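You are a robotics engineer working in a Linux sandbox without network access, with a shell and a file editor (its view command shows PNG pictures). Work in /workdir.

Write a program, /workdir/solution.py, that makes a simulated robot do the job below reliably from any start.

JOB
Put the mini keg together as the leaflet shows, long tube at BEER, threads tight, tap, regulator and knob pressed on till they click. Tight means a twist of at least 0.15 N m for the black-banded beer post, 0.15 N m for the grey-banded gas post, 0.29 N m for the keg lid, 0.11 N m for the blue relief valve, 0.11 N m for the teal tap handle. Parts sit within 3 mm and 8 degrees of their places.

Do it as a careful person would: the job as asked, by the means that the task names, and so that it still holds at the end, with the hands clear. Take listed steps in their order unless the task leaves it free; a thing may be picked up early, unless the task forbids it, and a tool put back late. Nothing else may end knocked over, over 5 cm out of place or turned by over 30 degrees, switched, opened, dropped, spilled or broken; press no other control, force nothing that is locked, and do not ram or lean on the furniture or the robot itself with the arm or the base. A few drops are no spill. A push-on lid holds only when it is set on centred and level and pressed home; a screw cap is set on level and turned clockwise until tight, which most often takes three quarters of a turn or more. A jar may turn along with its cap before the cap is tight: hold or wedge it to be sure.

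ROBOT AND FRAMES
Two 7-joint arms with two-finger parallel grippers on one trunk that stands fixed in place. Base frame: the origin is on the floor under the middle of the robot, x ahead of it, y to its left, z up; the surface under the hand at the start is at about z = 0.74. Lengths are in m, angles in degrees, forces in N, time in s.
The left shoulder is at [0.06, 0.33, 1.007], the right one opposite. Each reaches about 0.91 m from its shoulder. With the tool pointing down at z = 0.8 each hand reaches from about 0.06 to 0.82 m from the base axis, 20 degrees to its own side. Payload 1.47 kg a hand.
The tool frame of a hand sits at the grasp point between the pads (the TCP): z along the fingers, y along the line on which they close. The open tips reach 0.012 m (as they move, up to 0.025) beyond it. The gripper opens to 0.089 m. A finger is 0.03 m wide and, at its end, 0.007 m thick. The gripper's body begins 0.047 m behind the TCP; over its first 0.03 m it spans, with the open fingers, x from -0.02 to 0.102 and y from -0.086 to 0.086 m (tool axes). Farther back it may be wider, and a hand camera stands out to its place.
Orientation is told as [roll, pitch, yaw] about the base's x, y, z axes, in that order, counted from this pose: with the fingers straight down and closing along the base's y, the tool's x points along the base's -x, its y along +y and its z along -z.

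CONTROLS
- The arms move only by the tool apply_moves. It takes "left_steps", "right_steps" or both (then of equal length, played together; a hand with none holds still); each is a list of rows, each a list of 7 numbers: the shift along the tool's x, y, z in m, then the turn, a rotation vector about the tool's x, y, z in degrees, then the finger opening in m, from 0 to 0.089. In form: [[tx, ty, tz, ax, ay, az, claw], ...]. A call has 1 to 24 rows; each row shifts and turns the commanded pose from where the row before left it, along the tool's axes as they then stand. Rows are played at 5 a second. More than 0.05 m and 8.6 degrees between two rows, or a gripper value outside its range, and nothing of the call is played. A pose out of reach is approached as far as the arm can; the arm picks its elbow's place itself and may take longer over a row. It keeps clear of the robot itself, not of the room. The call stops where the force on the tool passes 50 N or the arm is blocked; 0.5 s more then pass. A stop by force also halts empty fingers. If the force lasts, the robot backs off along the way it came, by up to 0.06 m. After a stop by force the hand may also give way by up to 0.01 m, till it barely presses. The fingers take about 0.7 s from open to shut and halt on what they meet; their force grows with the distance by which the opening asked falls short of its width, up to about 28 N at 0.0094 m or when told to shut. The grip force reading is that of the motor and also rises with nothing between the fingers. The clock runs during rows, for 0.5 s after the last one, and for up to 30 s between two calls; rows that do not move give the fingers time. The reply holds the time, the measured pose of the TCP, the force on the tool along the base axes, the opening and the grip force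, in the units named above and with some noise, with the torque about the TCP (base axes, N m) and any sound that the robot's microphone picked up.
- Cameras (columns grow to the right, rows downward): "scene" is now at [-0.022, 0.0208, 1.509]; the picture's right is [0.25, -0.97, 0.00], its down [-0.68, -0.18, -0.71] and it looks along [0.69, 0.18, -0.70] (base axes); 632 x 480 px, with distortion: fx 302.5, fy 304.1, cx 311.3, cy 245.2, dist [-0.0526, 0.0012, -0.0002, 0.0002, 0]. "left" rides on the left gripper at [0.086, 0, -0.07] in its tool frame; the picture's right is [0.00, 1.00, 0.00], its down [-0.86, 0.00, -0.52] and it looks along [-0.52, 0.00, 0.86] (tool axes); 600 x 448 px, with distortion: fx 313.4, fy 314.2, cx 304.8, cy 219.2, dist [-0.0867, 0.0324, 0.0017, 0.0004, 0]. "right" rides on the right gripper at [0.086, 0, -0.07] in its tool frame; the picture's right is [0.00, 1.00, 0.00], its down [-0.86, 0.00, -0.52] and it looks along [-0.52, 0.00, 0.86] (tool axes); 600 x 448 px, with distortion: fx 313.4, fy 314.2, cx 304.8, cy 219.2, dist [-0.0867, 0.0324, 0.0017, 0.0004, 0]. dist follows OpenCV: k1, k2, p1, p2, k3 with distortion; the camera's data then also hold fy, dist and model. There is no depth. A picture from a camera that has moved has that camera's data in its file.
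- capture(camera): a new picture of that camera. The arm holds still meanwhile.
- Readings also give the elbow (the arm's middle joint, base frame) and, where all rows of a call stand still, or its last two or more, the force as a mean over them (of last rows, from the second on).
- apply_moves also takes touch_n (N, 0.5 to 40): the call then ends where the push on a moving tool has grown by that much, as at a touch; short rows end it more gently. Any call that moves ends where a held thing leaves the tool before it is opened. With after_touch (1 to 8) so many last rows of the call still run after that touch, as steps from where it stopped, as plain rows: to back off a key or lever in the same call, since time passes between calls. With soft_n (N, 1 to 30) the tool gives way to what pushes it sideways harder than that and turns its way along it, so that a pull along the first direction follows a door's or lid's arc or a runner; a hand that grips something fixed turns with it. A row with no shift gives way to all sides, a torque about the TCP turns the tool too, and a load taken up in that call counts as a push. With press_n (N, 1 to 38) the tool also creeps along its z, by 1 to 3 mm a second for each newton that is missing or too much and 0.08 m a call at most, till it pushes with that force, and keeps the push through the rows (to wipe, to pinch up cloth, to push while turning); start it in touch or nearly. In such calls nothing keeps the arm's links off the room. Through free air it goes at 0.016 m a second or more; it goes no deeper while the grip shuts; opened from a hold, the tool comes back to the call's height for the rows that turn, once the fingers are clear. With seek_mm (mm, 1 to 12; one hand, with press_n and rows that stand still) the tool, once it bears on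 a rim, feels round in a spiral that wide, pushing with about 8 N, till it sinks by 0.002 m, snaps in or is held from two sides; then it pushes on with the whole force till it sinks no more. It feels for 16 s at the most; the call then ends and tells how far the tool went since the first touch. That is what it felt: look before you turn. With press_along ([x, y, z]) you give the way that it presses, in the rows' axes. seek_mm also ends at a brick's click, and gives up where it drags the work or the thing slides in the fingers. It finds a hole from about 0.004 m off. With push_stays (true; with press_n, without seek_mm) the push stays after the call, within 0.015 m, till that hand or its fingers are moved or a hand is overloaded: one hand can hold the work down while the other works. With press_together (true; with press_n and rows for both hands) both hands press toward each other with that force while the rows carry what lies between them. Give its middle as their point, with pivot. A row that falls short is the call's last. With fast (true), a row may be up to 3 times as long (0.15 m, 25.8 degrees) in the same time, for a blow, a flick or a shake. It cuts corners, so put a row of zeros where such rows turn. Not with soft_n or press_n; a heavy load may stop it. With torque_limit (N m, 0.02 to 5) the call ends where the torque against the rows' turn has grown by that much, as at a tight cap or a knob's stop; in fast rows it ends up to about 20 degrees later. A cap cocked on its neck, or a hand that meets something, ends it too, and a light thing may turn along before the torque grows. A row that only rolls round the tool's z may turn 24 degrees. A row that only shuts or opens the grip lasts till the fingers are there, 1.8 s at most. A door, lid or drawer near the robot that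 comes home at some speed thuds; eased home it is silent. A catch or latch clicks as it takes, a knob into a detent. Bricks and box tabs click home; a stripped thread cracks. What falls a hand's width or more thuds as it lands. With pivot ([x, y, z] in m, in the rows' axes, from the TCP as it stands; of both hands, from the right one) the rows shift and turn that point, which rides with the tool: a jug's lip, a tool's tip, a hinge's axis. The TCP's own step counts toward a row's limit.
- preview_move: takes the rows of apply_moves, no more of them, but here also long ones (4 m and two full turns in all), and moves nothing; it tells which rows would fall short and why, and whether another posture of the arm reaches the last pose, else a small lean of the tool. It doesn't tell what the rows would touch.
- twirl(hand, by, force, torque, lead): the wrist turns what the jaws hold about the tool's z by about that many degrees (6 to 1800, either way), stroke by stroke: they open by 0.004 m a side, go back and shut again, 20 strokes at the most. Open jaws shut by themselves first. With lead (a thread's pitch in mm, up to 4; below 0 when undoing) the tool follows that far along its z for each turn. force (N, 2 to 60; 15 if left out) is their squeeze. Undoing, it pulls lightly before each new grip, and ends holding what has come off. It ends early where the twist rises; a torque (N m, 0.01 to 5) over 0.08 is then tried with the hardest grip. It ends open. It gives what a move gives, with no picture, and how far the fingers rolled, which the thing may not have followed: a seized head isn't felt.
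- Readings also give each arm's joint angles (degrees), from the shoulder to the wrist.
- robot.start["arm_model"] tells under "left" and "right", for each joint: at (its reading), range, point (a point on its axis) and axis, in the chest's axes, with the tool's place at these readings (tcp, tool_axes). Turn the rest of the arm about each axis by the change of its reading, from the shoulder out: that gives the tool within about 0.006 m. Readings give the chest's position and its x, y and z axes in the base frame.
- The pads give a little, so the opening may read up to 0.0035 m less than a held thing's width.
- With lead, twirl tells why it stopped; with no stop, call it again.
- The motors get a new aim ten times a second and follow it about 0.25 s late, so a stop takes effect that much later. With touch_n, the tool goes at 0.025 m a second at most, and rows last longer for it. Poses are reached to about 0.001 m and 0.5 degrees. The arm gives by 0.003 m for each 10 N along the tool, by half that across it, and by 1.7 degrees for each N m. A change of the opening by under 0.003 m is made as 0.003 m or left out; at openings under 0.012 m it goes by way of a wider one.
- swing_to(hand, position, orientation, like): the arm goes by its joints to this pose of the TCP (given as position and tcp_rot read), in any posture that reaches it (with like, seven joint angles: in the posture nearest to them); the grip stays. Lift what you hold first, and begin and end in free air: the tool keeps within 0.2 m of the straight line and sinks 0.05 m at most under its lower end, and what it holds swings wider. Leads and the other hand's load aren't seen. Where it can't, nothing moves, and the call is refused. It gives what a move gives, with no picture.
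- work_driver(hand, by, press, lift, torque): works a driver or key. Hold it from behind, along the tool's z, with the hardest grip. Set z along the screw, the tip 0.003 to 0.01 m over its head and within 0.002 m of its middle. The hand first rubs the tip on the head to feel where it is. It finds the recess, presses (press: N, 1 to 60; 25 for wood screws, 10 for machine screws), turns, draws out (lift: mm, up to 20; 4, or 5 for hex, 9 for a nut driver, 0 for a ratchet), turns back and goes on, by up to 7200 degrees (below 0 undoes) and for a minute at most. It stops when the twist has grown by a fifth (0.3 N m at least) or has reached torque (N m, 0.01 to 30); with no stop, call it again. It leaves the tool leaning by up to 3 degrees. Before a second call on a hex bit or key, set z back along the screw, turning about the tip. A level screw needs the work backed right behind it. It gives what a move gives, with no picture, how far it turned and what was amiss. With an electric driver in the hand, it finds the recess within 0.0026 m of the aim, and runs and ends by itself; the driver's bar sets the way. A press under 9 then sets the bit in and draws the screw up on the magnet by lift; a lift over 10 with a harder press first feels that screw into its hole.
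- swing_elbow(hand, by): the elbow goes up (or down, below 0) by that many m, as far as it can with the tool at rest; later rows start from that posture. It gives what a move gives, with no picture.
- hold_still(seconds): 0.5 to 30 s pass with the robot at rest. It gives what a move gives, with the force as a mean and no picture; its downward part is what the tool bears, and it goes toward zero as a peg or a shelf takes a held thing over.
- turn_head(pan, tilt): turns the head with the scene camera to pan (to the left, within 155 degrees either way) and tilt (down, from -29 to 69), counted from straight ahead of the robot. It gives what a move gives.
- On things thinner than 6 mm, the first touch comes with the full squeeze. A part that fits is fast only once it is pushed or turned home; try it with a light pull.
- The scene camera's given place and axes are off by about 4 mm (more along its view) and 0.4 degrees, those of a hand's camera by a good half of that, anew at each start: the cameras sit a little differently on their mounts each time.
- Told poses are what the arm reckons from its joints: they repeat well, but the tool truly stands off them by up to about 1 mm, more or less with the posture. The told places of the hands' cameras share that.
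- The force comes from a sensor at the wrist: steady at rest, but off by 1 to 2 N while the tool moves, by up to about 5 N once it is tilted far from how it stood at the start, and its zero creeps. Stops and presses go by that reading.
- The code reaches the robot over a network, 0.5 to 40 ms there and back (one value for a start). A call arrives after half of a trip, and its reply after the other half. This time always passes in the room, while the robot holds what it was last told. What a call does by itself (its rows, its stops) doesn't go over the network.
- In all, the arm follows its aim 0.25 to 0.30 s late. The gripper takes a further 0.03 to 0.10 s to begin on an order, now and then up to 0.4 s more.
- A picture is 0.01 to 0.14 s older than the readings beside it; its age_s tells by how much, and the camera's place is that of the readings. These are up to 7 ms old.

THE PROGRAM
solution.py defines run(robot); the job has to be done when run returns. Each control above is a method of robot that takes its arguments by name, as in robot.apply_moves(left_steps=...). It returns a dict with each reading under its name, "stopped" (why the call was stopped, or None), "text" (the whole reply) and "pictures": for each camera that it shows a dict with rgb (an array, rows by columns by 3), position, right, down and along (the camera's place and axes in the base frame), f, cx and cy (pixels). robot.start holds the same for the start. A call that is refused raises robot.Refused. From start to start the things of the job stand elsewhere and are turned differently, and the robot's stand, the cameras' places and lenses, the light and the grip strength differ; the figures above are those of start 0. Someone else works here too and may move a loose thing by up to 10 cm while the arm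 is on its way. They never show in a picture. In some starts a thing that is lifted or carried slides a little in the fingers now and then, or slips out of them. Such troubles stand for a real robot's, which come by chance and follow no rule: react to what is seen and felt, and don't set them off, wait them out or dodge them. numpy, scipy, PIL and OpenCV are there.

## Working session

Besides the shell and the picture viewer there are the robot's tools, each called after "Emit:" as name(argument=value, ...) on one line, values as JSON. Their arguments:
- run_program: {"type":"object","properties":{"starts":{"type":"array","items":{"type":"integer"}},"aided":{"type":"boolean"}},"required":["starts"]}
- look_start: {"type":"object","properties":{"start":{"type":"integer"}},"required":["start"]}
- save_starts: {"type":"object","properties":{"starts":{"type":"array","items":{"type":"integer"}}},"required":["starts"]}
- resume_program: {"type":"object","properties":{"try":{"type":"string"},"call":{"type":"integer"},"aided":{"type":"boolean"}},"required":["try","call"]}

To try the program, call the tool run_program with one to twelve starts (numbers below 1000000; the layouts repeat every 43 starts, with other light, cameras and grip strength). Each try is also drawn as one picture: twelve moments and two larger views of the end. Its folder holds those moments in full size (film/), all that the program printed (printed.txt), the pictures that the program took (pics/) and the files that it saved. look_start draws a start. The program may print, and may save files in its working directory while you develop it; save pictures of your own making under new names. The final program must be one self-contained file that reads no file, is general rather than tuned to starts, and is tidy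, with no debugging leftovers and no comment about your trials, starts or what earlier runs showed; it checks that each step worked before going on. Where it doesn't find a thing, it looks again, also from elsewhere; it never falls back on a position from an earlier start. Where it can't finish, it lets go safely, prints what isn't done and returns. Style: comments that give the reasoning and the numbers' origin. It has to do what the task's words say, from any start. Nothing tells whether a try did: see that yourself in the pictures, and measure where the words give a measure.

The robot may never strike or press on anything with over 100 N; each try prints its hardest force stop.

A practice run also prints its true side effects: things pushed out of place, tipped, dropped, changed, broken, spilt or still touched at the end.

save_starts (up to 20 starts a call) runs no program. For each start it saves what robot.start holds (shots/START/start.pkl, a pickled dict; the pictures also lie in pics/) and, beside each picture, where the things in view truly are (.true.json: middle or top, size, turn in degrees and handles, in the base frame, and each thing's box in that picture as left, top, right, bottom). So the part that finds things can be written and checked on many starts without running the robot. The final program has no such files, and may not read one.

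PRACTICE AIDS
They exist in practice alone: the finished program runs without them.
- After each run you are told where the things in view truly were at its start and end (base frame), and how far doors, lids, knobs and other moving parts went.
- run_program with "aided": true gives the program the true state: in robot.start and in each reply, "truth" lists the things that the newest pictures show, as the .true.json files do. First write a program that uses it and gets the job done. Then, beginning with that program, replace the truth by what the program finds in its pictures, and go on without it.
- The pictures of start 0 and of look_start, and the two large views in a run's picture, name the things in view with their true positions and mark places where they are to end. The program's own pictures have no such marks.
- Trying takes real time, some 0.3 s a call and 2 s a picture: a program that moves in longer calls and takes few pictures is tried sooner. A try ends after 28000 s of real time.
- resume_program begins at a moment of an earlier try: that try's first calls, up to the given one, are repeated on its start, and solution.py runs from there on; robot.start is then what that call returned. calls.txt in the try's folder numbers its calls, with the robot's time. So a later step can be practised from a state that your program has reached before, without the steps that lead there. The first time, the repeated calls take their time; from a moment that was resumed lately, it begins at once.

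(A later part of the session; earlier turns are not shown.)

```bash
cd /workdir && cat src/c_view.py; sed -n 1,200p src/d_fit.py
```

```text
# ---------------------------------------------------------------------------------------------- pictures

WOOD = np.array([0.22, -0.5])


class View:
    """One picture, freed of its distortion, with maps of edge direction and of paint."""

    def __init__(self, picture, mount=np.zeros(6), hand=None, cast=np.zeros(2)):
        self.hand = hand  # position and axes of the tool that bears the camera
        self.cast = cast  # the tint of bare metal, as this camera sees it in this light
        self.focal = np.array([picture["f"], picture.get("fy", picture["f"])])
        self.centre = np.array([picture["cx"], picture["cy"]])
        # A hand camera's told place is up to 3 mm at odds with the told TCP, by which the arm is steered.
        position, axes = (hand[0] + hand[1] @ CAMERA, hand[1] @ CAMERA_AXES) if hand else (
            np.array(picture["position"], float), np.column_stack([picture["right"], picture["down"], picture["along"]]))
        left, _, right = np.linalg.svd(axes)
        self.told = position, left @ right
        self.remount(mount)
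        lens = np.array([[self.focal[0], 0, self.centre[0]], [0, self.focal[1], self.centre[1]], [0, 0, 1]])
        size = picture["rgb"].shape[1::-1]
        maps = cv2.initUndistortRectifyMap(lens, np.array(picture.get("dist", np.zeros(5))), None, lens, size, cv2.CV_32F)
        self.rgb = cv2.remap(picture["rgb"], *maps, cv2.INTER_CUBIC, borderMode=cv2.BORDER_REPLICATE).astype(np.float32)
        self.open = np.ones(self.rgb.shape[:2], np.float32)
        self.edges = {False: self.edge_map(1.0), True: self.edge_map(0.0)}
        logs = np.log(cv2.GaussianBlur(self.rgb, (0, 0), 0.7).clip(0) + 4)
        self.light, self.tint = logs.max(2), logs[..., ::2] - logs[..., 1:2]  # red and blue over green

    def remount(self, mount):
        """Applies the mount's error: a shift and a turn in the camera's own axes."""
        position, axes = self.told
        self.position = position + axes @ mount[:3]
        self.axes = axes @ Rotation.from_rotvec(mount[3:]).as_matrix()

    def edge_map(self, blur):
        """Edge direction as a doubled-angle vector whose length saturates with the relative contrast."""
        smooth = cv2.GaussianBlur(self.rgb, (0, 0), 0.7)
        local = cv2.GaussianBlur(self.rgb.mean(2), (0, 0), 3)[..., None] + 12
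        gx, gy = (cv2.Scharr(smooth, cv2.CV_32F, *d, scale=1 / 32) / local for d in ((1, 0), (0, 1)))
        tensor = np.dstack([(gx * gx - gy * gy).sum(2), 2 * (gx * gy).sum(2), (gx * gx + gy * gy).sum(2)])
        if blur:
            tensor = cv2.GaussianBlur(tensor, (0, 0), blur)
        power = tensor[..., 2:] + 1e-9
        return tensor[..., :2] / (np.sqrt(power) * (np.sqrt(power) + 0.12) if not blur else power + 0.08 ** 2)

    @cached_property
    def detail(self):
        """The light without its slow changes."""
        return self.light - cv2.GaussianBlur(self.light, (0, 0), 6)

    @cached_property
    def paints(self):
        """How much each pixel looks like each of PAINTS. The wood's tint lies at about WOOD from that of
        bare metal, less where it shines; so its tint, like the light, is taken from the surroundings."""
        def surroundings(image, scale):
            small = cv2.resize(image * scale, None, fx=0.25, fy=0.25).clip(0, 255).astype(np.uint8)
            return cv2.resize(cv2.medianBlur(small, 25), image.shape[::-1]) / np.float32(scale)

        def ramp(value, low, high):
            return np.clip((value - low) / (high - low), 0, 1)

        light, (red, blue) = self.light - surroundings(self.light, 45), np.moveaxis(self.tint - self.cast, 2, 0).astype(np.float32)
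        woody = (red * WOOD[0] + blue * WOOD[1]) / (WOOD @ WOOD)
        wood = np.maximum(surroundings(woody, 100), 0.6)
        plain = ramp(woody / wood, 0.7, 0.35) * ramp(blue, 0.55, 0.35) * ramp(abs(red), 0.3, 0.18)
        dark, pale = ramp(light, -0.45, -1.0), plain * ramp(light, -1.1, -0.7)
        return np.stack([plain * ramp(light, -1.8, -1.3), dark, np.maximum(plain, ramp(light, -0.2, -0.6) * ramp(red, 0.35, 0.25)),
                         np.maximum(pale, dark), plain * ramp(light, -0.2, 0.15),
                         ramp(red, 0.55, 0.75), ramp(blue, 0.3, 0.55) * ramp(red, -0.15, -0.4),
                         ramp(red, -0.3, -0.6) * ramp(abs(blue - 0.1), 0.45, 0.25),
                         ramp(woody - wood, 0.5, 1.2) * ramp(light, -0.25, 0.05) * ramp(red, 0.42, 0.3)]).astype(np.float32)

    def hide(self, points):
        """Leaves the outline of these points out of all matching."""
        cv2.fillConvexPoly(self.open, cv2.convexHull(self.project(points).clip(-5e3, 5e3).astype(np.int32)), 0)

    def hide_nose(self, piece):
        """Leaves out a spout or gauge that stands before its part's body; tells whether there is one."""
        noses = [shape.skin(foot, axis) for shape, foot, axis in piece.solids() if axis is piece.nose and axis @ unit(self.position - foot) > 0.2]
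        for points in noses:
            self.hide(points)
        return bool(noses)

    def project(self, points):
        x, y, z = self.axes.T @ points.reshape(-1, 3).T - (self.position @ self.axes)[:, None]
        z = np.maximum(z, 1e-3)
        pixels = np.stack([x / z * self.focal[0] + self.centre[0], y / z * self.focal[1] + self.centre[1]], -1)
        return pixels.reshape(*points.shape[:-1], 2)

    @staticmethod
    def sample(image, pixels):
        return cv2.remap(image, pixels.astype(np.float32), None, cv2.INTER_LINEAR)

    def frames(self, shape, feet, axes, fine):
        """Groups poses by the angle under which they are seen; yields their indices, frames and template."""
        sight = self.position - feet - axes * shape.height / 2
        distance = np.linalg.norm(sight, axis=1)
        along = (sight * axes).sum(1)
        toward = unit(sight - axes * along[:, None] + 1e-9)
        frames = np.stack([toward, np.cross(axes, toward), axes], 1)
        angle = np.degrees(np.arccos(np.clip(along / distance, -1, 1)))
        # A fine search is local, so one template serves it and the score has no jumps.
        angle = np.full(len(feet), np.round(np.median(angle) / 2) * 2) if fine else np.round(angle / 8) * 8
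        reach = round(float(np.median(distance)), 2) if fine else 0.3
        for value in np.unique(angle):
            group = np.flatnonzero(angle == value)
            for chunk in np.array_split(group, len(group) // 4000 + 1):
                yield chunk, frames[chunk], shape.template(value, reach, fine)

    def follows(self, points, tangents, fine, hidden_too=False):
        """For each set of points on lines: how well the picture's edges follow them (-1 to 1), and the share in view."""
        pixels = self.project(points)
        run = self.project(points + tangents) - pixels
        length = np.linalg.norm(run, axis=-1) + 1e-6
        shown = length if hidden_too else self.sample(self.open, pixels) * length
        edge = self.sample(self.edges[fine], pixels)
        agree = edge[..., 0] * (run[..., 1] ** 2 - run[..., 0] ** 2) - 2 * edge[..., 1] * run[..., 0] * run[..., 1]
        return (agree / length ** 2 * shown).sum(1) / (shown.sum(1) + 1e-6), shown.sum(1) / length.sum(1)

    def match(self, shape, feet, axes, fine=False):
        """The same for the outline of a shape in each of many poses."""
        fit, seen = np.zeros(len(feet)), np.zeros(len(feet))
        for index, frames, (points, tangents, *_) in self.frames(shape, feet, np.broadcast_to(axes, feet.shape), fine):
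            fit[index], seen[index] = self.follows(feet[index, None] + points @ frames, tangents @ frames, fine)
        return fit, seen

    def colour(self, shape, feet, axes):
        """For each pose, the share of the surface that has the right paint. Polished steel mirrors
        the wood from its sides, so it counts only where it faces up."""
        share = np.zeros(len(feet))
        height, width = self.open.shape
        for index, frames, (_, _, points, normals, paints) in self.frames(shape, feet, np.broadcast_to(axes, feet.shape), False):
            pixels = np.round(self.project(feet[index, None] + points @ frames)).astype(int)
            column, row = pixels[..., 0].clip(0, width - 1), pixels[..., 1].clip(0, height - 1)
            weight = np.where((paints == 0) & (frames[:, :, 2] @ normals.T < 0.7), 0, self.open[row, column])
            weight *= (column == pixels[..., 0]) & (row == pixels[..., 1])
            share[index] = (self.paints[paints, row, column] * weight).sum(1) / (weight.sum(1) + 0.3)
        return share


# ---------------------------------------------------------------------------------------------- finding things

def search(score, start, stages):
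    """Grid searches, each round the best of the one before. A stage tells whether it uses the fine
    edges, then a span and a step for each parameter. Returns the best parameters and their score."""
    for fine, *ranges in stages:
        grid = start + mesh(*[around(*pair) for pair in ranges])
        values = score(grid, fine)
        start = grid[values.argmax()]
    return start, values.max()


def flat_stages(span, *still):
    """Stages for a search in x and y down to 0.1 mm; a pixel is about 0.5 mm at close range."""
    return [(fine, (reach, step), (reach, step), *still)
            for fine, reach, step in ((False, span, 0.7 * MM), (True, 1.2 * MM, 0.3 * MM), (True, 0.3 * MM, 0.1 * MM))]


def locate(view, shape, foot, span, axis=UP):
    """The shape's place near that foot, at the same height, and how well it fits there."""
    def score(feet, fine):
        fit, seen = view.match(shape, feet, axis, fine)
        return fit * np.minimum(seen / 0.6, 1)
    return search(score, foot, flat_stages(span, (0, 1)))


def finger_tip(views):
    """The pixel at which the tip of the shut fingers shows, the same in all pictures of one hand."""
    points = SHUT_TIP + np.vstack([mesh([0], [-6.2, 6.2], np.arange(-13, 0, 2)), mesh([0], [-5.5, -4, -2.5, 2.5, 4, 5.5], [0])]) * MM
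    tangents = np.array([[0, 0, 2]] * 14 + [[0, 2, 0]] * 6) * MM

    def score(shifts, fine):
        return sum(view.follows(view.hand[0] + (points + shifts[:, None]) @ view.hand[1].T, tangents @ view.hand[1].T, fine, True)[0]
                   for view in views)
    shift, _ = search(score, np.zeros(3), [(False, (0, 1), (0.007, 0.3 * MM), (0.011, 0.5 * MM)),
                                           (True, (0, 1), (0.5 * MM, 0.05 * MM), (MM, 0.1 * MM))])
    return views[0].project(views[0].hand[0] + views[0].hand[1] @ (SHUT_TIP + shift))


class Keg:
    """Where the keg stands (x, y and the way its back faces) and what is on it so far."""
    # Points over its two labels, which are 36 by 20 mm. Nothing ever covers both, so it is followed by them.
    LABELS = np.vstack([mesh(around(0.011, 1.1 * MM), around(0.019, 1.2 * MM), [0]) + [-0.04, side * 0.055, 0] for side in (-1, 1)])

    def __init__(self):
        self.place = np.zeros(3)
        self.lettering = None  # how the labels look
        self.done = []  # the steps whose parts are on it
        self.tops = {BEER: (PORT, DECK), MIDDLE: (NECK, DECK), GAS: (PORT, DECK)}  # shape and its foot's height

    def site(self, site, z, places=None):
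        places = self.place if places is None else places
        return places * [1, 1, 0] + site * level(places[..., 2] + 90) + z * UP

    def columns(self):
        middle, back, left = self.site(MIDDLE, 0), level(self.place[2]), level(self.place[2] + 90)
        yield [*middle[:2], *middle[:2], 0.102, DECK]
        rim = middle + 0.0995 * level(np.arange(0, 361, 20.0))
        yield from ([*a[:2], *b[:2], 0.003, 0.908] for a, b in zip(rim, rim[1:]))
        yield [*(middle + 0.09 * back + 0.045 * left)[:2], *(middle + 0.09 * back - 0.045 * left)[:2], 0.014, 0.947]
        for site, radius, top in ((BEER, PORT.radius, DECK + FLANGE.height), (MIDDLE, NECK.radius, DECK + NECK.height), (GAS, PORT.radius, DECK + FLANGE.height)):
            yield [*self.site(site, 0)[:2], *self.site(site, 0)[:2], radius, top]
        for step in self.done:
            yield from self.part(step, step.home).columns() if "tube" not in step.kind else ()

    def part(self, step, height):
        """A step's part over its place, with its foot at that height and its spout or gauge to the front."""
        return Piece(step.kind, self.site(step.site, height), UP, level(self.place[2] + 180) if step.kind in NOSES else None)

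    def deck(self, margin):
        """Spots all over its free top, 4 mm apart, that keep that margin from its three openings."""
        middle = self.site(MIDDLE, DECK)
        spots = middle + square_grid(0.092, 0.004)
        gaps = np.min([apart(spots, self.site(site, 0)) - shape.radius for site, (shape, _) in self.tops.items()], 0)
        return spots[(apart(spots, middle) < 0.094) & (gaps > margin) & (clearance(spots[:, None] + 0.006 * UP, self.columns()) > 0)]

    def hides(self, eye, points):
        """Whether the lines of sight to these points run through the barrel."""
        middle, sight = self.site(MIDDLE, 0), eye - points
        below_top = np.clip((DECK - points[:, 2]) / sight[:, 2], 0, 1)
        nearest = ((middle - points) * sight)[:, :2].sum(1) / ((sight[:, :2] ** 2).sum(1) + 1e-9)
        return (apart(points + sight * np.clip(nearest, 0, below_top)[:, None], middle) < 0.102) & (below_top > 0)

    def add(self, step):
        self.done.append(step)
        if step.kind != "gasket":
            self.tops[step.site] = (FLANGE, DECK) if "tube" in step.kind else (SHAPES[step.kind], step.home)

    def spot(self, view):
        """Finds the barrel anywhere on the table in front of the robot, in the head's picture."""
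        def score(feet, fine):
            fit, seen = view.match(BARREL, feet, UP, fine)
            return fit * seen
        foot, fit = search(score, np.array([0.6, 0, TABLE]),
                           [(False, (0.27, 0.003), (0.4, 0.003), (0, 1)), (True, (0.003, MM), (0.003, MM), (0, 1))])
        self.place[:2] = foot[:2]
        return fit

    def fit(self, views, span, turn):
        """Fits its place, within that span and turn, to the outlines of its three openings."""
        def score(places, fine):
            fits = np.array([view.match(shape, self.site(site, z, places), UP, fine)
                             for view in views for site, (shape, z) in self.tops.items()])
            return fits.prod(1).sum(0) / (fits[:, 1].sum(0) + 0.5)
        self.place, _ = search(score, self.place, [(False, (span, 1.5 * MM), (span, 1.5 * MM), (turn, 1.5)),
                                                   (True, (1.2 * MM, 0.4 * MM), (1.2 * MM, 0.4 * MM), (1, 0.5))])

    def labels(self, view, places, every=1):
        """What the picture shows where the labels would be for each place, and how much of it is in view."""
        pixels = view.project(self.site(MIDDLE, DECK, places)[:, None] + self.LABELS[::every] @ level_frames(places[:, 2]))
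        return view.sample(view.detail, pixels), view.sample(view.open, pixels)

    def learn(self, views):
        looks, shown = np.moveaxis([self.labels(view, self.place[None]) for view in views], 1, 0)
        self.lettering = ((looks * shown).sum(0) / (shown.sum(0) + 0.1))[0]

    def follow(self, view, span, turn, least=0.6):
        """Finds the keg again within that span and turn, by the correlation of its labels with how they looked
        at first. That is over 0.9 where both show well, and under 0.8 at any wrong place. Tells whether it was seen."""
        def score(places, fine):
            scores, every = [], 1 if fine else 5
            for chunk in np.array_split(places, len(places) // 2000 + 1):
                (look, shown), known = self.labels(view, chunk, every), self.lettering[::every]
                power = np.maximum(shown @ known ** 2, 0.3 * known @ known) * ((shown * look ** 2).sum(1) + 1e-6)
                scores.append((shown * look) @ known / np.sqrt(power))
            return np.concatenate(scores)
        place, fit = search(score, self.place, [(False, (span, 1.5 * MM), (span, 1.5 * MM), (turn, 1.5))] + [
            (True, (3 * step * MM, step * MM), (3 * step * MM, step * MM), (min(turn, 3 * step), step)) for step in (0.45, 0.12)])
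        self.seen = fit
        if fit > least:
            self.place = place
        return fit > least

    def cast(self, views):
        """The tint of the bare plate before and behind the neck."""
        points = self.site(MIDDLE, DECK) + 0.05 * level(self.place[2] + np.append(around(45, 5), 180 + around(20, 5)))
        pixels = [view.project(points)[None] for view in views]
        return np.median(np.vstack([view.sample(view.tint, at)[view.sample(view.open, at) > 0.9] for view, at in zip(views, pixels)]), 0)

    def calibrate(self, views, tip):
        """Fits the keg's place together with the error of the camera's mount, which views from three
        sides and the pixel of the shut fingers' tip tell apart. The mount is off by some 3 mm and
        0.005 rad; the finger tip is good to half a pixel, the keg, through the arm's own errors, to one."""
        unknowns = np.append(np.zeros(6), self.place)
        for span in (0.009, 0.002):
            sightings = []
            for view in views:
                for site, (shape, z) in self.tops.items():
                    foot, fit = locate(view, shape, self.site(site, z), span)
                    if fit > 0.25:
                        sightings.append((view, site, z + shape.height, view.project(foot + UP * shape.height)))

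            def misfit(x):
                for view in views:
                    view.remount(x[:6])
                pixels = [view.project(self.site(site, z, x[6:])) - pixel for view, site, z, pixel in sightings]
                fingers = views[0].project(views[0].hand[0] + views[0].hand[1] @ SHUT_TIP) - tip
                return np.concatenate([np.ravel(pixels), fingers / 0.5, x[:3] / 0.003, x[3:6] / 0.005])

            if len(sightings) < 6:
                raise Mishap("the keg's openings were not seen")
            unknowns = least_squares(misfit, unknowns, x_scale=[MM] * 8 + [0.1], loss="soft_l1", f_scale=2).x
            misfit(unknowns)
            self.place = unknowns[6:]
        return unknowns[:6]


class Leaflet:
    """The leaflet, 0.42 wide, leans back by 30 degrees on a riser 0.1 high; parts can stand close to it.
    Its place is the middle of the riser's front edge and the way its back faces."""
    LINES = np.array([[[0, -0.22, 0.828], [0, 0.22, 0.828]], [[0.007, -0.21, 0.84], [0.007, 0.21, 0.84]],
                      [[0.007, -0.21, 0.84], [0.16, -0.21, 1.105]], [[0.007, 0.21, 0.84], [0.16, 0.21, 1.105]],
                      [[0.16, -0.21, 1.105], [0.16, 0.21, 1.105]]])

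    def __init__(self):
        self.place = np.array([2.0, 0, 0])

    def fit(self, views, start, span, turn):
        run = (self.LINES[:, 1] - self.LINES[:, 0]) / 20
        points = (self.LINES[:, :1] + run[:, None] * np.arange(0.5, 20)[:, None]).reshape(-1, 3)

        def score(places, fine):
            frames = level_frames(places[:, 2])
            world, tangents = (places * [1, 1, 0])[:, None] + points @ frames, np.repeat(run, 20, 0) @ frames
            fits = np.array([view.follows(world, tangents, fine) for view in views])
            return fits.prod(1).sum(0) / (fits[:, 1].sum(0) + 0.3)
        self.place, fit = search(score, start, [(False, (span, span / 16), (span, span / 16), (turn, turn / 8)),
                                                (True, (span / 16, span / 64), (span / 16, span / 64), (1, 0.5))])
        return fit

    def clearance(self, points):
        offset = points - self.place * [1, 1, 0]
        back, aside, z = offset @ level(self.place[2]), offset @ level(self.place[2] + 90), points[..., 2]
        face = np.maximum(np.maximum(-back, z - 1.105), (z - 0.84) * 0.5 - back * 0.866)
        return np.maximum(face, abs(aside) - 0.22).min(1)


def likeness(views, keg, kind, feet, axes=UP, noses=None):
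```

```bash
cd /workdir && sed -n 201,400p src/d_fit.py; cat src/e_arm.py
```

```text
    """How much the pictures look as if that part stood there: edge fit times paint, averaged over the
    views that show the place. About 0.5 for the right part, under 0.25 for bare wood."""
    shape, axes = SHAPES[kind], np.broadcast_to(axes, feet.shape)

    def measure(view, near):
        fit, seen = view.match(shape, feet[near], axes[near])
        fit *= np.minimum(seen / 0.6, 1)
        fit *= view.colour(shape, feet[near], axes[near])
        if noses is None or noses[0, 2] < -0.7:  # a gauge that it rests on is mostly hidden
            return fit * (1 if noses is None else 0.9)
        nose, out, height = NOSES[kind]
        roots = (feet + axes * height + noses * out)[near]
        more, shown = view.match(nose, roots, noses[near])
        return fit * (0.7 + 1.2 * more * shown * (0.3 + 0.7 * view.colour(nose, roots, noses[near])))
    return averaged(views, keg, feet + 0.8 * shape.height * axes, measure)


def averaged(views, keg, points, measure):
    """The mean of a measure over the views that show each point. The measure takes a view and the points' indices."""
    total, count = np.zeros(len(points)), np.full(len(points), 0.3)
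    for view in views:
        pixels = view.project(points)
        near = np.flatnonzero(((pixels > 4) & (pixels < np.subtract(view.open.shape[::-1], 5))).all(1))
        near = near[(view.open[tuple(pixels[near].T[::-1].astype(int))] > 0) & ~keg.hides(view.position, points[near])]
        if len(near):
            total[near] += measure(view, near)
            count[near] += 1
    return total / count


def occupied(views, keg, spots):
    """The spots over which, at the height of a lying part, most views show something else than wood."""
    points = spots + 0.009 * UP

    def painted(view, near):
        return cv2.dilate(view.paints.max(0), np.ones((5, 5)))[tuple(view.project(points[near]).T[::-1].astype(int))]
    return spots[averaged(views, keg, points, painted) > 0.5]


def sightings(views, keg, kind, spots, attitude):
    """The likeliest places among the spots for a part in that attitude, each with its score."""
    shape = SHAPES[kind]
    headings = np.arange(0, 360, np.degrees(0.008 / shape.height)) if attitude[0] % 180 else [0]
    places = np.column_stack([np.repeat(spots, len(headings), 0), np.tile(headings, len(spots))])
    feet, axes, _ = resting(kind, places, attitude)
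    paint = averaged(views, keg, feet + 0.8 * shape.height * axes, lambda view, near: view.colour(shape, feet[near], axes[near]))
    places, found = places[paint > 0.25], []
    if not len(places):
        return found
    scores = likeness(views, keg, kind, *resting(kind, places, attitude)[:2])
    places = (places[np.argsort(-scores)[:400], None] + mesh([-MM, MM], [-MM, MM], [0], [0])).reshape(-1, 4)
    scores = likeness(views, keg, kind, *resting(kind, places, attitude)[:2])
    while len(found) < 4 and scores.max() > 0.05:
        place = places[scores.argmax()]
        scores[(apart(places, place) < 0.015) & (abs(wrap(places[:, 3] - place[3])) < 90)] = 0
        found.append(refit(views, keg, Piece.at(kind, place, attitude), 0.002))
    return found


def way_up(view, piece):
    """A standing part the way up that a close picture shows. Its foot has a rim that its top lacks: that of its bore or its stem."""
    shape, under, out = piece.shape, piece.place[:3], level(np.arange(0, 360, 10.0))
    foot, _ = locate(view, shape, under + shape.height * UP, 0.006, -UP)
    rims = foot + square_grid(1.5 * MM, 0.3 * MM)[:, None] + out * (shape.bores[0] or shape.radius_at(MM))
    # The valve's chamfer runs close to where its stem would be; on the other parts nothing does.
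    if view.follows(rims, np.cross(UP, out) * MM, True)[0].max() > (0.5 if piece.kind == "valve" else 0.16):
        return Piece(piece.kind, foot, -UP)
    return piece if piece.upright else Piece(piece.kind, locate(view, shape, under, 0.006)[0])


def pallor(views, keg, post):
    """How much the pictures speak for the grey band (over 0) or the black one (under 0). The band is set against the
    steel over it, which gets the same light. In the light's logarithm the grey band is about 0.2 darker than that,
    the black one 1.3, or 0.7 where it shows only a pixel wide. The wider it shows, the more a picture counts."""
    total = 0.0
    for view in views:
        foot, fit = locate(view, POST, post.foot, 2.8 * MM, post.axis)
        _, (frame,), _ = next(view.frames(POST, foot[None], post.axis[None], True))
        rings = view.project(foot + np.array([POST.radius_at(z) * level(around(80, 10)) + z * UP for z in (0.022, 0.031)]) @ frame)
        if fit > 0.36 and view.sample(view.open, rings).mean() > 0.95 and not keg.hides(view.position, post.middle[None])[0]:
            band, steel = np.log(view.sample(view.rgb, rings).clip(0) + 4).mean(2)
            width = np.linalg.norm(view.project(foot + 0.025 * post.axis) - view.project(foot + 0.018 * post.axis))
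            total += (np.median(band - steel) + np.interp(width, [1, 3], [0.45, 0.8])) * min(width / 3, 2)
    return total


def share_out(found, kinds):
    """Gives each kind one of the sighted things, so that the scores' sum is highest."""
    things, scores, pieces = [], np.zeros((len(kinds), len(found))), {}
    for score, piece in sorted(found, key=lambda pair: -pair[0]):
        core = piece.foot + piece.axis * np.linspace(0, piece.shape.height, 9)[:, None]
        same = [index for index, other in enumerate(things) if clearance(core[None], other.columns())[0] < piece.shape.radius / 2]
        things += [] if same else [piece]
        thing = same[0] if same else len(things) - 1
        for row in np.flatnonzero(np.array(kinds) == piece.kind):
            if (row, thing) not in pieces:
                scores[row, thing], pieces[row, thing] = score, piece
    return [pieces[pair] for pair in zip(*linear_sum_assignment(-scores)) if pair in pieces]


def hole_area(view, top):
    """How many square millimetres within 6.5 mm of that point are more like the darkest there than like the steel."""
    disc = square_grid(0.007, 0.5 * MM)
    light = view.sample(view.light, view.project(top + disc[apart(disc, np.zeros(3)) < 0.0065])[None])[0]
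    return (light < np.percentile(light, [3, 60]).mean()).sum() * 0.25


def part_on(view, keg, step):
    """The part as it stands on its place, or None. It has to show in outline and paint, and about as well as what it covers.
    A tube shows by the hole, which it narrows from some 40 to 19 square millimetres; a poppet by its white cap over that hole."""
    below, height = keg.tops[step.site]
    shape, home = (FLANGE, DECK) if "tube" in step.kind else (SHAPES[step.kind], step.home)
    offsets = mesh(around(1.5 * MM, 0.5 * MM), around(1.5 * MM, 0.5 * MM), np.arange(0, 0.012, MM))
    feet = keg.site(step.site, home) + offsets
    fits = view.match(shape, feet, UP, True)[0] - 10 * offsets[:, 2] - 30 * apart(offsets, np.zeros(3))
    fit, foot = fits.max(), feet[fits.argmax()]
    paint = view.colour(shape, foot[None], UP)[0]
    covered = locate(view, below, keg.site(step.site, height), MM)[1] if below.radius < shape.radius + 1.5 * MM else 0
    keg.seen = (fit, paint, covered, hole_area(view, foot + shape.height * UP))
    if "tube" in step.kind:
        there = fit > 0.27 and hole_area(view, foot + shape.height * UP) < 27
    else:
        there = paint > 0.85 if step.kind == "poppet" else fit * paint > 0.1 and fit > covered - 0.12
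    return Piece(step.kind, foot + (step.home - home) * UP) if there else None


def gasket_on(view, keg, step):
    """The gasket round the neck as a picture from the side shows it, or None. It has 1 mm of play. So it lies flat,
    or wedges at about 13 degrees, or hangs on the neck's rim, the steeper the farther it is off toward its low side."""
    shape, (neck, _) = SHAPES[step.kind], locate(view, NECK, keg.site(MIDDLE, DECK), 1.4 * MM)
    view.hide(neck + NECK.height * UP + (NECK.radius + MM) * level(np.arange(0, 360, 15.0)))
    x, y, low, lean = mesh(around(MM, 0.5 * MM), around(MM, 0.5 * MM), np.arange(0, 360, 15.0), [0, 13, 16, 18, 20]).T
    sine, off = np.sin(np.radians(lean))[:, None], (lean[:, None] - 16).clip(0) * MM
    axes = level(low) * sine + UP * np.sqrt(1 - sine ** 2)
    feet = neck + np.column_stack([x, y, shape.radius * sine]) + level(low) * (off - sine * shape.height / 2)
    fits, paint = view.match(shape, feet, axes)[0], view.colour(shape, feet, axes)
    best = (fits * paint).argmax()
    keg.seen = (fits[best], paint[best], (fits*paint)[lean == 0].max(), (fits*paint)[lean > 0].max())
    return Piece(step.kind, feet[best], axes[best]) if paint[best] > 0.5 else None


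def in_hand(view, hold):
    """The held part as the picture shows it, in the tool frame. The pads keep it in their middle, but it can tip
    between them, and a tube, which hangs by its thin flange, can lean either way. The picture tells how far the part
    is off across the line of sight. The first millimetre of that is the grip's own error; more means that it slid down."""
    (position, axes), held = view.hand, hold.piece
    along, height = unit(np.cross(held.axis, [0, 1, 0])), hold.lowest + 0.005
    hangs = "tube" in held.kind
    view.hide_nose(held.moved(axes, position))
    across = along if hangs else unit(np.cross([0, 1, 0], held.middle - CAMERA))

    def posed(x):
        axis = Rotation.from_rotvec(np.outer(x[:, 1], [0, 1, 0]) + np.outer(x[:, 2], along), degrees=True).apply(held.axis)
        return held.foot + np.outer(x[:, 0], across) + (held.axis - axis) * height, axis

    def score(x, fine):
        feet, axis = posed(x)
        feet = position + feet @ axes.T
        fit, seen = view.match(held.shape, feet, axis @ axes.T, fine)
        if hangs:  # a tube's end is little of its outline, but it alone tells the lean toward the camera
            out = level(np.linspace(-60, 60, 7)) @ [unit(along * along[0]), [0, 1, 0], [0, 0, 0]] @ axes.T
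            fit += 0.3 * view.follows(feet[:, None] + 3.8 * MM * out, np.cross(axes @ held.axis, out) * MM, fine)[0]
        return fit * (seen if hangs else np.minimum(seen / 0.6, 1)) - 0.02 * (abs(x[:, 0]) / 0.002 + np.hypot(x[:, 1], x[:, 2]).clip(0, 12) / 2)
    coarse = [(0.003, 0.5 * MM), (8, 0.4), (8, 0.4)] if hangs else [(0.006, 0.5 * MM), (48, 1.5), (0, 1)]
    best, fit = search(score, np.zeros(3), [(False, *coarse), (True, *[(min(span, step), step / 3) for span, step in coarse])])
    (foot,), (axis,) = posed(best[None])
    if held.shape.ring:  # its wall is drawn to the pads' middle from any side
        foot = foot - across * best[0]
    elif not hangs:
        sideways, downward = along @ across, -held.axis @ across
        slide = max(best[0] - sideways * MM, 0) * max(downward, 0) / (downward ** 2 + 0.05)
        foot += along * (best[0] - slide * downward) * sideways / (sideways ** 2 + 0.1) - held.axis * slide - across * best[0]
    view.fit = fit
    return Piece(held.kind, foot, axis, held.nose) if fit > 0.2 else held


def refit(views, keg, piece, span, turn=180):
    """Fits a part's place within that span and turn. Returns its score and the part."""
    def score(places, fine, nosed=True):
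        feet, axes, noses = resting(piece.kind, places, piece.attitude)
        return likeness(views, keg, piece.kind, feet, axes, noses if nosed else None)

    def stage(reach, step, *heading):
        return False, (reach, step), (reach, step), (0, 1), heading
    if piece.lying:
        place, fit = search(score, piece.place, [stage(span, MM, min(turn, 15), 3), stage(MM, 0.5 * MM, 2, 1)])
    else:
        place, fit = search(lambda places, fine: score(places, fine, False), piece.place, [stage(span, 0.7 * MM, 0, 1)])
        if piece.nose is not None:
            place, fit = search(score, place, [stage(MM, MM, turn, 4), stage(0, 1, 3, 1)])
    return fit, Piece.at(piece.kind, place, piece.attitude)


# ---------------------------------------------------------------------------------------------- the arms

class Arm:
    """One arm with its camera."""

    def __init__(self, robot, side):
        self.robot, self.side, self.sign = robot, side, 1 if side == "left" else -1
        self.shoulder = np.array([0.06, 0.33 * self.sign, 1.007])
        self.home = np.array([0.34, 0.58 * self.sign, 1.1, 30.0 * self.sign, 0])  # out of the way
        self.reply = robot.start
        self.aim = self.position, self.axes  # the commanded pose, which the rows build on
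        self.claw = min(self.gap, 0.089)
        self.mount, self.cast = np.zeros(6), np.zeros(2)  # how its camera sits and tints
        self.held = None  # the part in the fingers, in the tool frame
        self.parked = False
        self.clicked = False
        self.misses = np.zeros((0, 5))  # poses at which something went wrong

    def reading(self, name):
        return np.array(self.reply[f"{self.side}_{name}"], float)

    @property
    def gap(self):
        return float(self.reading("finger_gap"))

    @property
    def position(self):
        return self.reading("position")

    @property
    def axes(self):
        return Rotation.from_euler("xyz", self.reading("tcp_rot"), degrees=True).as_matrix() * [-1, 1, -1]

    @property
    def pose(self):
        """The commanded pose. Its heading is not wrapped: it counts the turns of the last joint."""
        position, axes = self.aim
        rough = self.azimuth(position) + self.sign * self.reading("joint angles")[6]
        heading = rough + wrap(bearing(axes[:, 1]) + 90 - rough)
        return np.array([*position, heading, np.degrees(np.arctan2(axes[2, 0], -axes[2, 2]))])

    @property
    def load(self):
        """The held part in the base frame."""
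        return self.held.moved(self.axes, self.position)

    def grips(self, width):
        """Whether the fingers stand at that width, or on anything. The pads give, and a hexagon is 4 mm wider over its corners."""
        return self.gap > 0.003 if width is None else abs(self.gap - width) < min(0.005, 0.3 * width)

    def missed(self, pose, why):
        """Notes a pose, so that others are preferred from now on, and gives the mishap."""
        self.misses = np.vstack([self.misses, pose])
        return Mishap(why)

    def azimuth(self, points):
        return bearing(points[..., :3] - self.shoulder)

    def stretch(self, poses):
        """How far shoulder and wrist are apart. The wrist lies 0.247 behind the TCP and 0.076 beside the tool's axis."""
        fingers = axes_of(poses)[..., 2]
        span = poses[..., :3] - 0.247 * fingers - self.shoulder
        along = (span * fingers).sum(-1)
        return np.hypot(np.linalg.norm(span - along[..., None] * fingers, axis=-1) - 0.076, along)

    def wrist(self, poses):
        """The bend of the wrist and the turn of the last joint with the elbow up. Upper arm and forearm are
        0.298 and 0.351 long, and the forearm's axis dips by 12.7 degrees more than its line."""
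        axes = axes_of(poses)
        fingers, forearm = axes[..., 2], poses[..., :3] - self.shoulder
        for _ in range(4):
            outward = unit(forearm - fingers * (forearm * fingers).sum(-1, keepdims=True))
            span = poses[..., :3] - 0.247 * fingers - 0.076 * outward - self.shoulder
            length = np.linalg.norm(span, axis=-1)
            corner = np.arccos(np.clip((length ** 2 + 0.351 ** 2 - 0.298 ** 2) / (2 * 0.351 * length), -1, 1))
            forearm = tool_axes(bearing(span), 90 - 12.7 + np.degrees(np.arcsin(span[..., 2] / length) - corner))[..., 2]
        bend = np.degrees(np.arccos(np.clip((forearm * fingers).sum(-1), -1, 1)))
        return bend, np.degrees(np.arctan2((forearm * axes[..., 1]).sum(-1), (forearm * axes[..., 0]).sum(-1)))

    def supple(self, poses):
        """Whether the wrist gets to each pose with some room: the last joint has 175 degrees either way, and
        a wrist that comes out straight may bend on to the wrong side."""
        bend, turn = self.wrist(poses)
        return (bend > 14) & (abs(turn) < WRIST)

    def crossing(self, poses):
        """How far the wrist is over on the other side, or too close before the trunk; there the elbow folds over."""
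        wrist = poses[..., :3] - 0.247 * axes_of(poses)[..., 2]
        across = -self.sign * wrist[..., 1]
        return np.maximum(across - 0.1, np.minimum(0.32 - wrist[..., 0], across + 0.25))

    def within_reach(self, poses):
        """Draws poses that lie too far out toward the shoulder."""
        poses = poses.copy()
        for _ in range(8):
            excess = np.maximum(self.stretch(poses) - REACH, 0)
            poses[..., :3] -= level(self.azimuth(poses)) * excess[..., None]
        return poses

    def points(self, poses, gap, extra=()):
        """The hand, further points of the tool frame, and the underside of the forearm at each pose."""
        axes = axes_of(poses)
        hand = poses[:, None, :3] + np.vstack([hand_points(round(gap, 3)), *extra]) @ axes.transpose(0, 2, 1)
        fingers = axes[:, :, 2]
        back = self.shoulder - poses[:, :3] + 0.247 * fingers
        wrist = self.shoulder - back + 0.076 * unit(back - fingers * (back * fingers).sum(1, keepdims=True))
        # The forearm is 45 mm in radius; the elbow lies at least 60 mm over the middle of the line to the shoulder.
        spine = wrist[:, None] + (self.shoulder + 0.12 * UP - wrist)[:, None] * np.linspace(0, 0.5, 8)[:, None]
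        across = unit(np.cross(back, UP))[:, None]
        return np.hstack([hand] + [spine + 0.045 * (across * np.sin(a) - UP * np.cos(a)) for a in (-1.4, -0.7, 0, 0.7, 1.4)])

    def call(self, control, aim=None, free=False, **arguments):
        """The aim is reckoned from the rows, since under load the arm stands off it; a stop puts it where the
        tool is. In free air the arm rests within 0.5 mm of it, and it is drawn a third of the way to the reading."""
        try:
            self.reply = getattr(self.robot, control)(**arguments)
        except self.robot.Refused as refusal:
            raise Mishap(f"{control} was refused: {refusal}")
        self.aim, stopped = (self.position, self.axes), self.reply["stopped"]
        self.clicked |= any(sound in self.reply["text"].partition("heard:")[2] for sound in ("snap", "click"))
        if aim and not stopped:
            shift, turn = self.position - aim[0], Rotation.from_matrix(aim[1].T @ self.axes).as_rotvec()
            if not free:
                self.aim = aim
            elif np.linalg.norm(shift) < 0.002 and np.linalg.norm(turn) < 0.025:
                self.aim = aim[0] + shift / 3, aim[1] @ Rotation.from_rotvec(turn / 3).as_matrix()
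        if self.held and "left the tool" in (stopped or ""):
            kind, self.held = self.held.kind, None
            raise Mishap(f"the {kind} slipped out")
        return stopped

    def play(self, poses, claws=None, **options):
        """Goes through the poses; returns why it was stopped, or None."""
        return self.send([(pose[:3], axes_of(pose)) for pose in poses], claws, **options)

    def send(self, frames, claws=None, **options):
        self.parked = False
        claws = np.broadcast_to(self.claw if claws is None else claws, len(frames)).clip(0, 0.089)
        for first in range(0, len(frames), 24):
            rows, (position, axes) = [], self.aim
            for (there, turned), self.claw in zip(frames[first:first + 24], claws[first:]):
                turn = Rotation.from_matrix(axes.T @ turned).as_rotvec(degrees=True)
                rows.append(np.round([*axes.T @ (there - position), *turn, self.claw], 6).tolist())
                position, axes = there, turned
            stopped = self.call("apply_moves", (position, axes), **{f"{self.side}_steps": rows}, **options)
            if stopped:
                return stopped
        return None

    def stay(self, rows=2, claw=None, **options):
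        """Rows that stand still: to work the fingers, to press, or to read a mean force."""
        return self.send([self.aim] * rows, claw, **options)

    def line(self, goal, stride=0.03, turn=7.0, settle=0, **options):
        """Moves straight to the pose."""
        return self.play(between(self.pose, goal, stride, turn) + [goal] * settle, **options)

    def lower(self, depth, force, stride=0.002):
        """Goes straight down until it touches something with that force; tells whether it did."""
        return self.line(shifted(self.pose, -depth * UP), stride, touch_n=force) is not None

    def press(self, force, **options):
        """Presses straight down and lets up again."""
        self.stay(1 if options else 8, press_n=force, press_along=(self.axes.T @ -UP).tolist(), **options)
        # The arm gives by 0.3 mm a newton along the tool and by half that across it, so the aim lies beyond the reading.
        load = self.axes.T @ self.reading("contact_force")
        self.aim = self.position - self.axes @ (load * [0.15, 0.15, 0.3]) * MM, self.axes
        self.send([(self.position, self.axes)] * 2)
        if self.reading("contact_force")[2] > 6:
            self.line(shifted(self.pose, self.reading("contact_force")[2] * 0.3 * MM * UP), settle=1)

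    def pull(self):
        """Tells by a light pull whether the part in the fingers is fast; if it is not, it ends lifted by 10 mm."""
        down, height = self.pose, self.position[2]
        fast = self.line(shifted(down, 0.01 * UP), 1.25 * MM, touch_n=5) is not None and self.position[2] < height + 0.004
        if fast:
            self.line(np.append(at_height(down, min(height, self.position[2])), down[3:]))
        return fast

    def twist(self, point):
        """The torque on the hand about the upright through that point, against a clockwise turn."""
        return (self.reading("wrist_torque") + np.cross(self.position - point, self.reading("contact_force")))[2]

    def sort_joints(self):
        """The elbow wanders as the arm works, which uses up the wrist's range, and a wrist that has come out straight
        may have bent on to the wrong side. Both are put right only high up, since the forearm swings about meanwhile."""
        joints = self.reading("joint angles")
        if joints[5] < 0:
            self.line(self.within_reach(shifted(self.pose, (1.17 - self.position[2]) * UP)), free=True)
            rotation = Rotation.from_matrix(axes_of(self.home) * [-1, 1, -1]).as_euler("xyz", degrees=True)
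            with suppress(Mishap):
                self.call("swing_to", hand=self.side, position=[*self.home[:2], 1.17], orientation=rotation.tolist(),
                          like=[-42, -10, 0, 90, 0, 100, 0])
        elif 40 < abs(joints[2]) < 90 and self.position[2] > 0.96:
            self.call("swing_elbow", hand=self.side, by=0.3)

    def look(self):
        """A picture from the hand, with the fingers left out of all matching."""
        self.reply = {**self.reply, **self.robot.capture(camera=self.side)}
        view = View(self.reply["pictures"][self.side], self.mount, (self.position, self.axes), self.cast)
        for box in finger_boxes(self.gap):
            view.hide(self.position + corners(box + np.array([[-MM], [MM]])) @ self.axes.T)
        return view

    def viewpoint(self, target, heading, tilt, height):
        """A pose with the camera at that height over the target, which then shows above the finger tips."""
        axes = tool_axes(heading, tilt)
        sight = axes @ unit(np.array([-0.34, 0, 1]))
        return self.within_reach(np.array([*target + sight * height / sight[2] - axes @ CAMERA, heading, tilt], float))


def between(start, goal, stride, turn):
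    """Poses in even steps from just after the start to the goal."""
    change = goal - start
    count = int(np.ceil(max(np.linalg.norm(change[:3]) / stride, np.hypot(*change[3:]) / turn, 1)))
    return [start + change * share for share in np.arange(1, count + 1) / count]


def through(corners, stride, turn):
    """Poses along the corners, with a pause at each, so that it is not cut."""
    path = []
    for here, there in zip(corners, corners[1:]):
        if abs(there - here).max() > 0.002:
            path += between(here, there, stride, turn) + [there]
    return np.array(path + corners[-1:])
```

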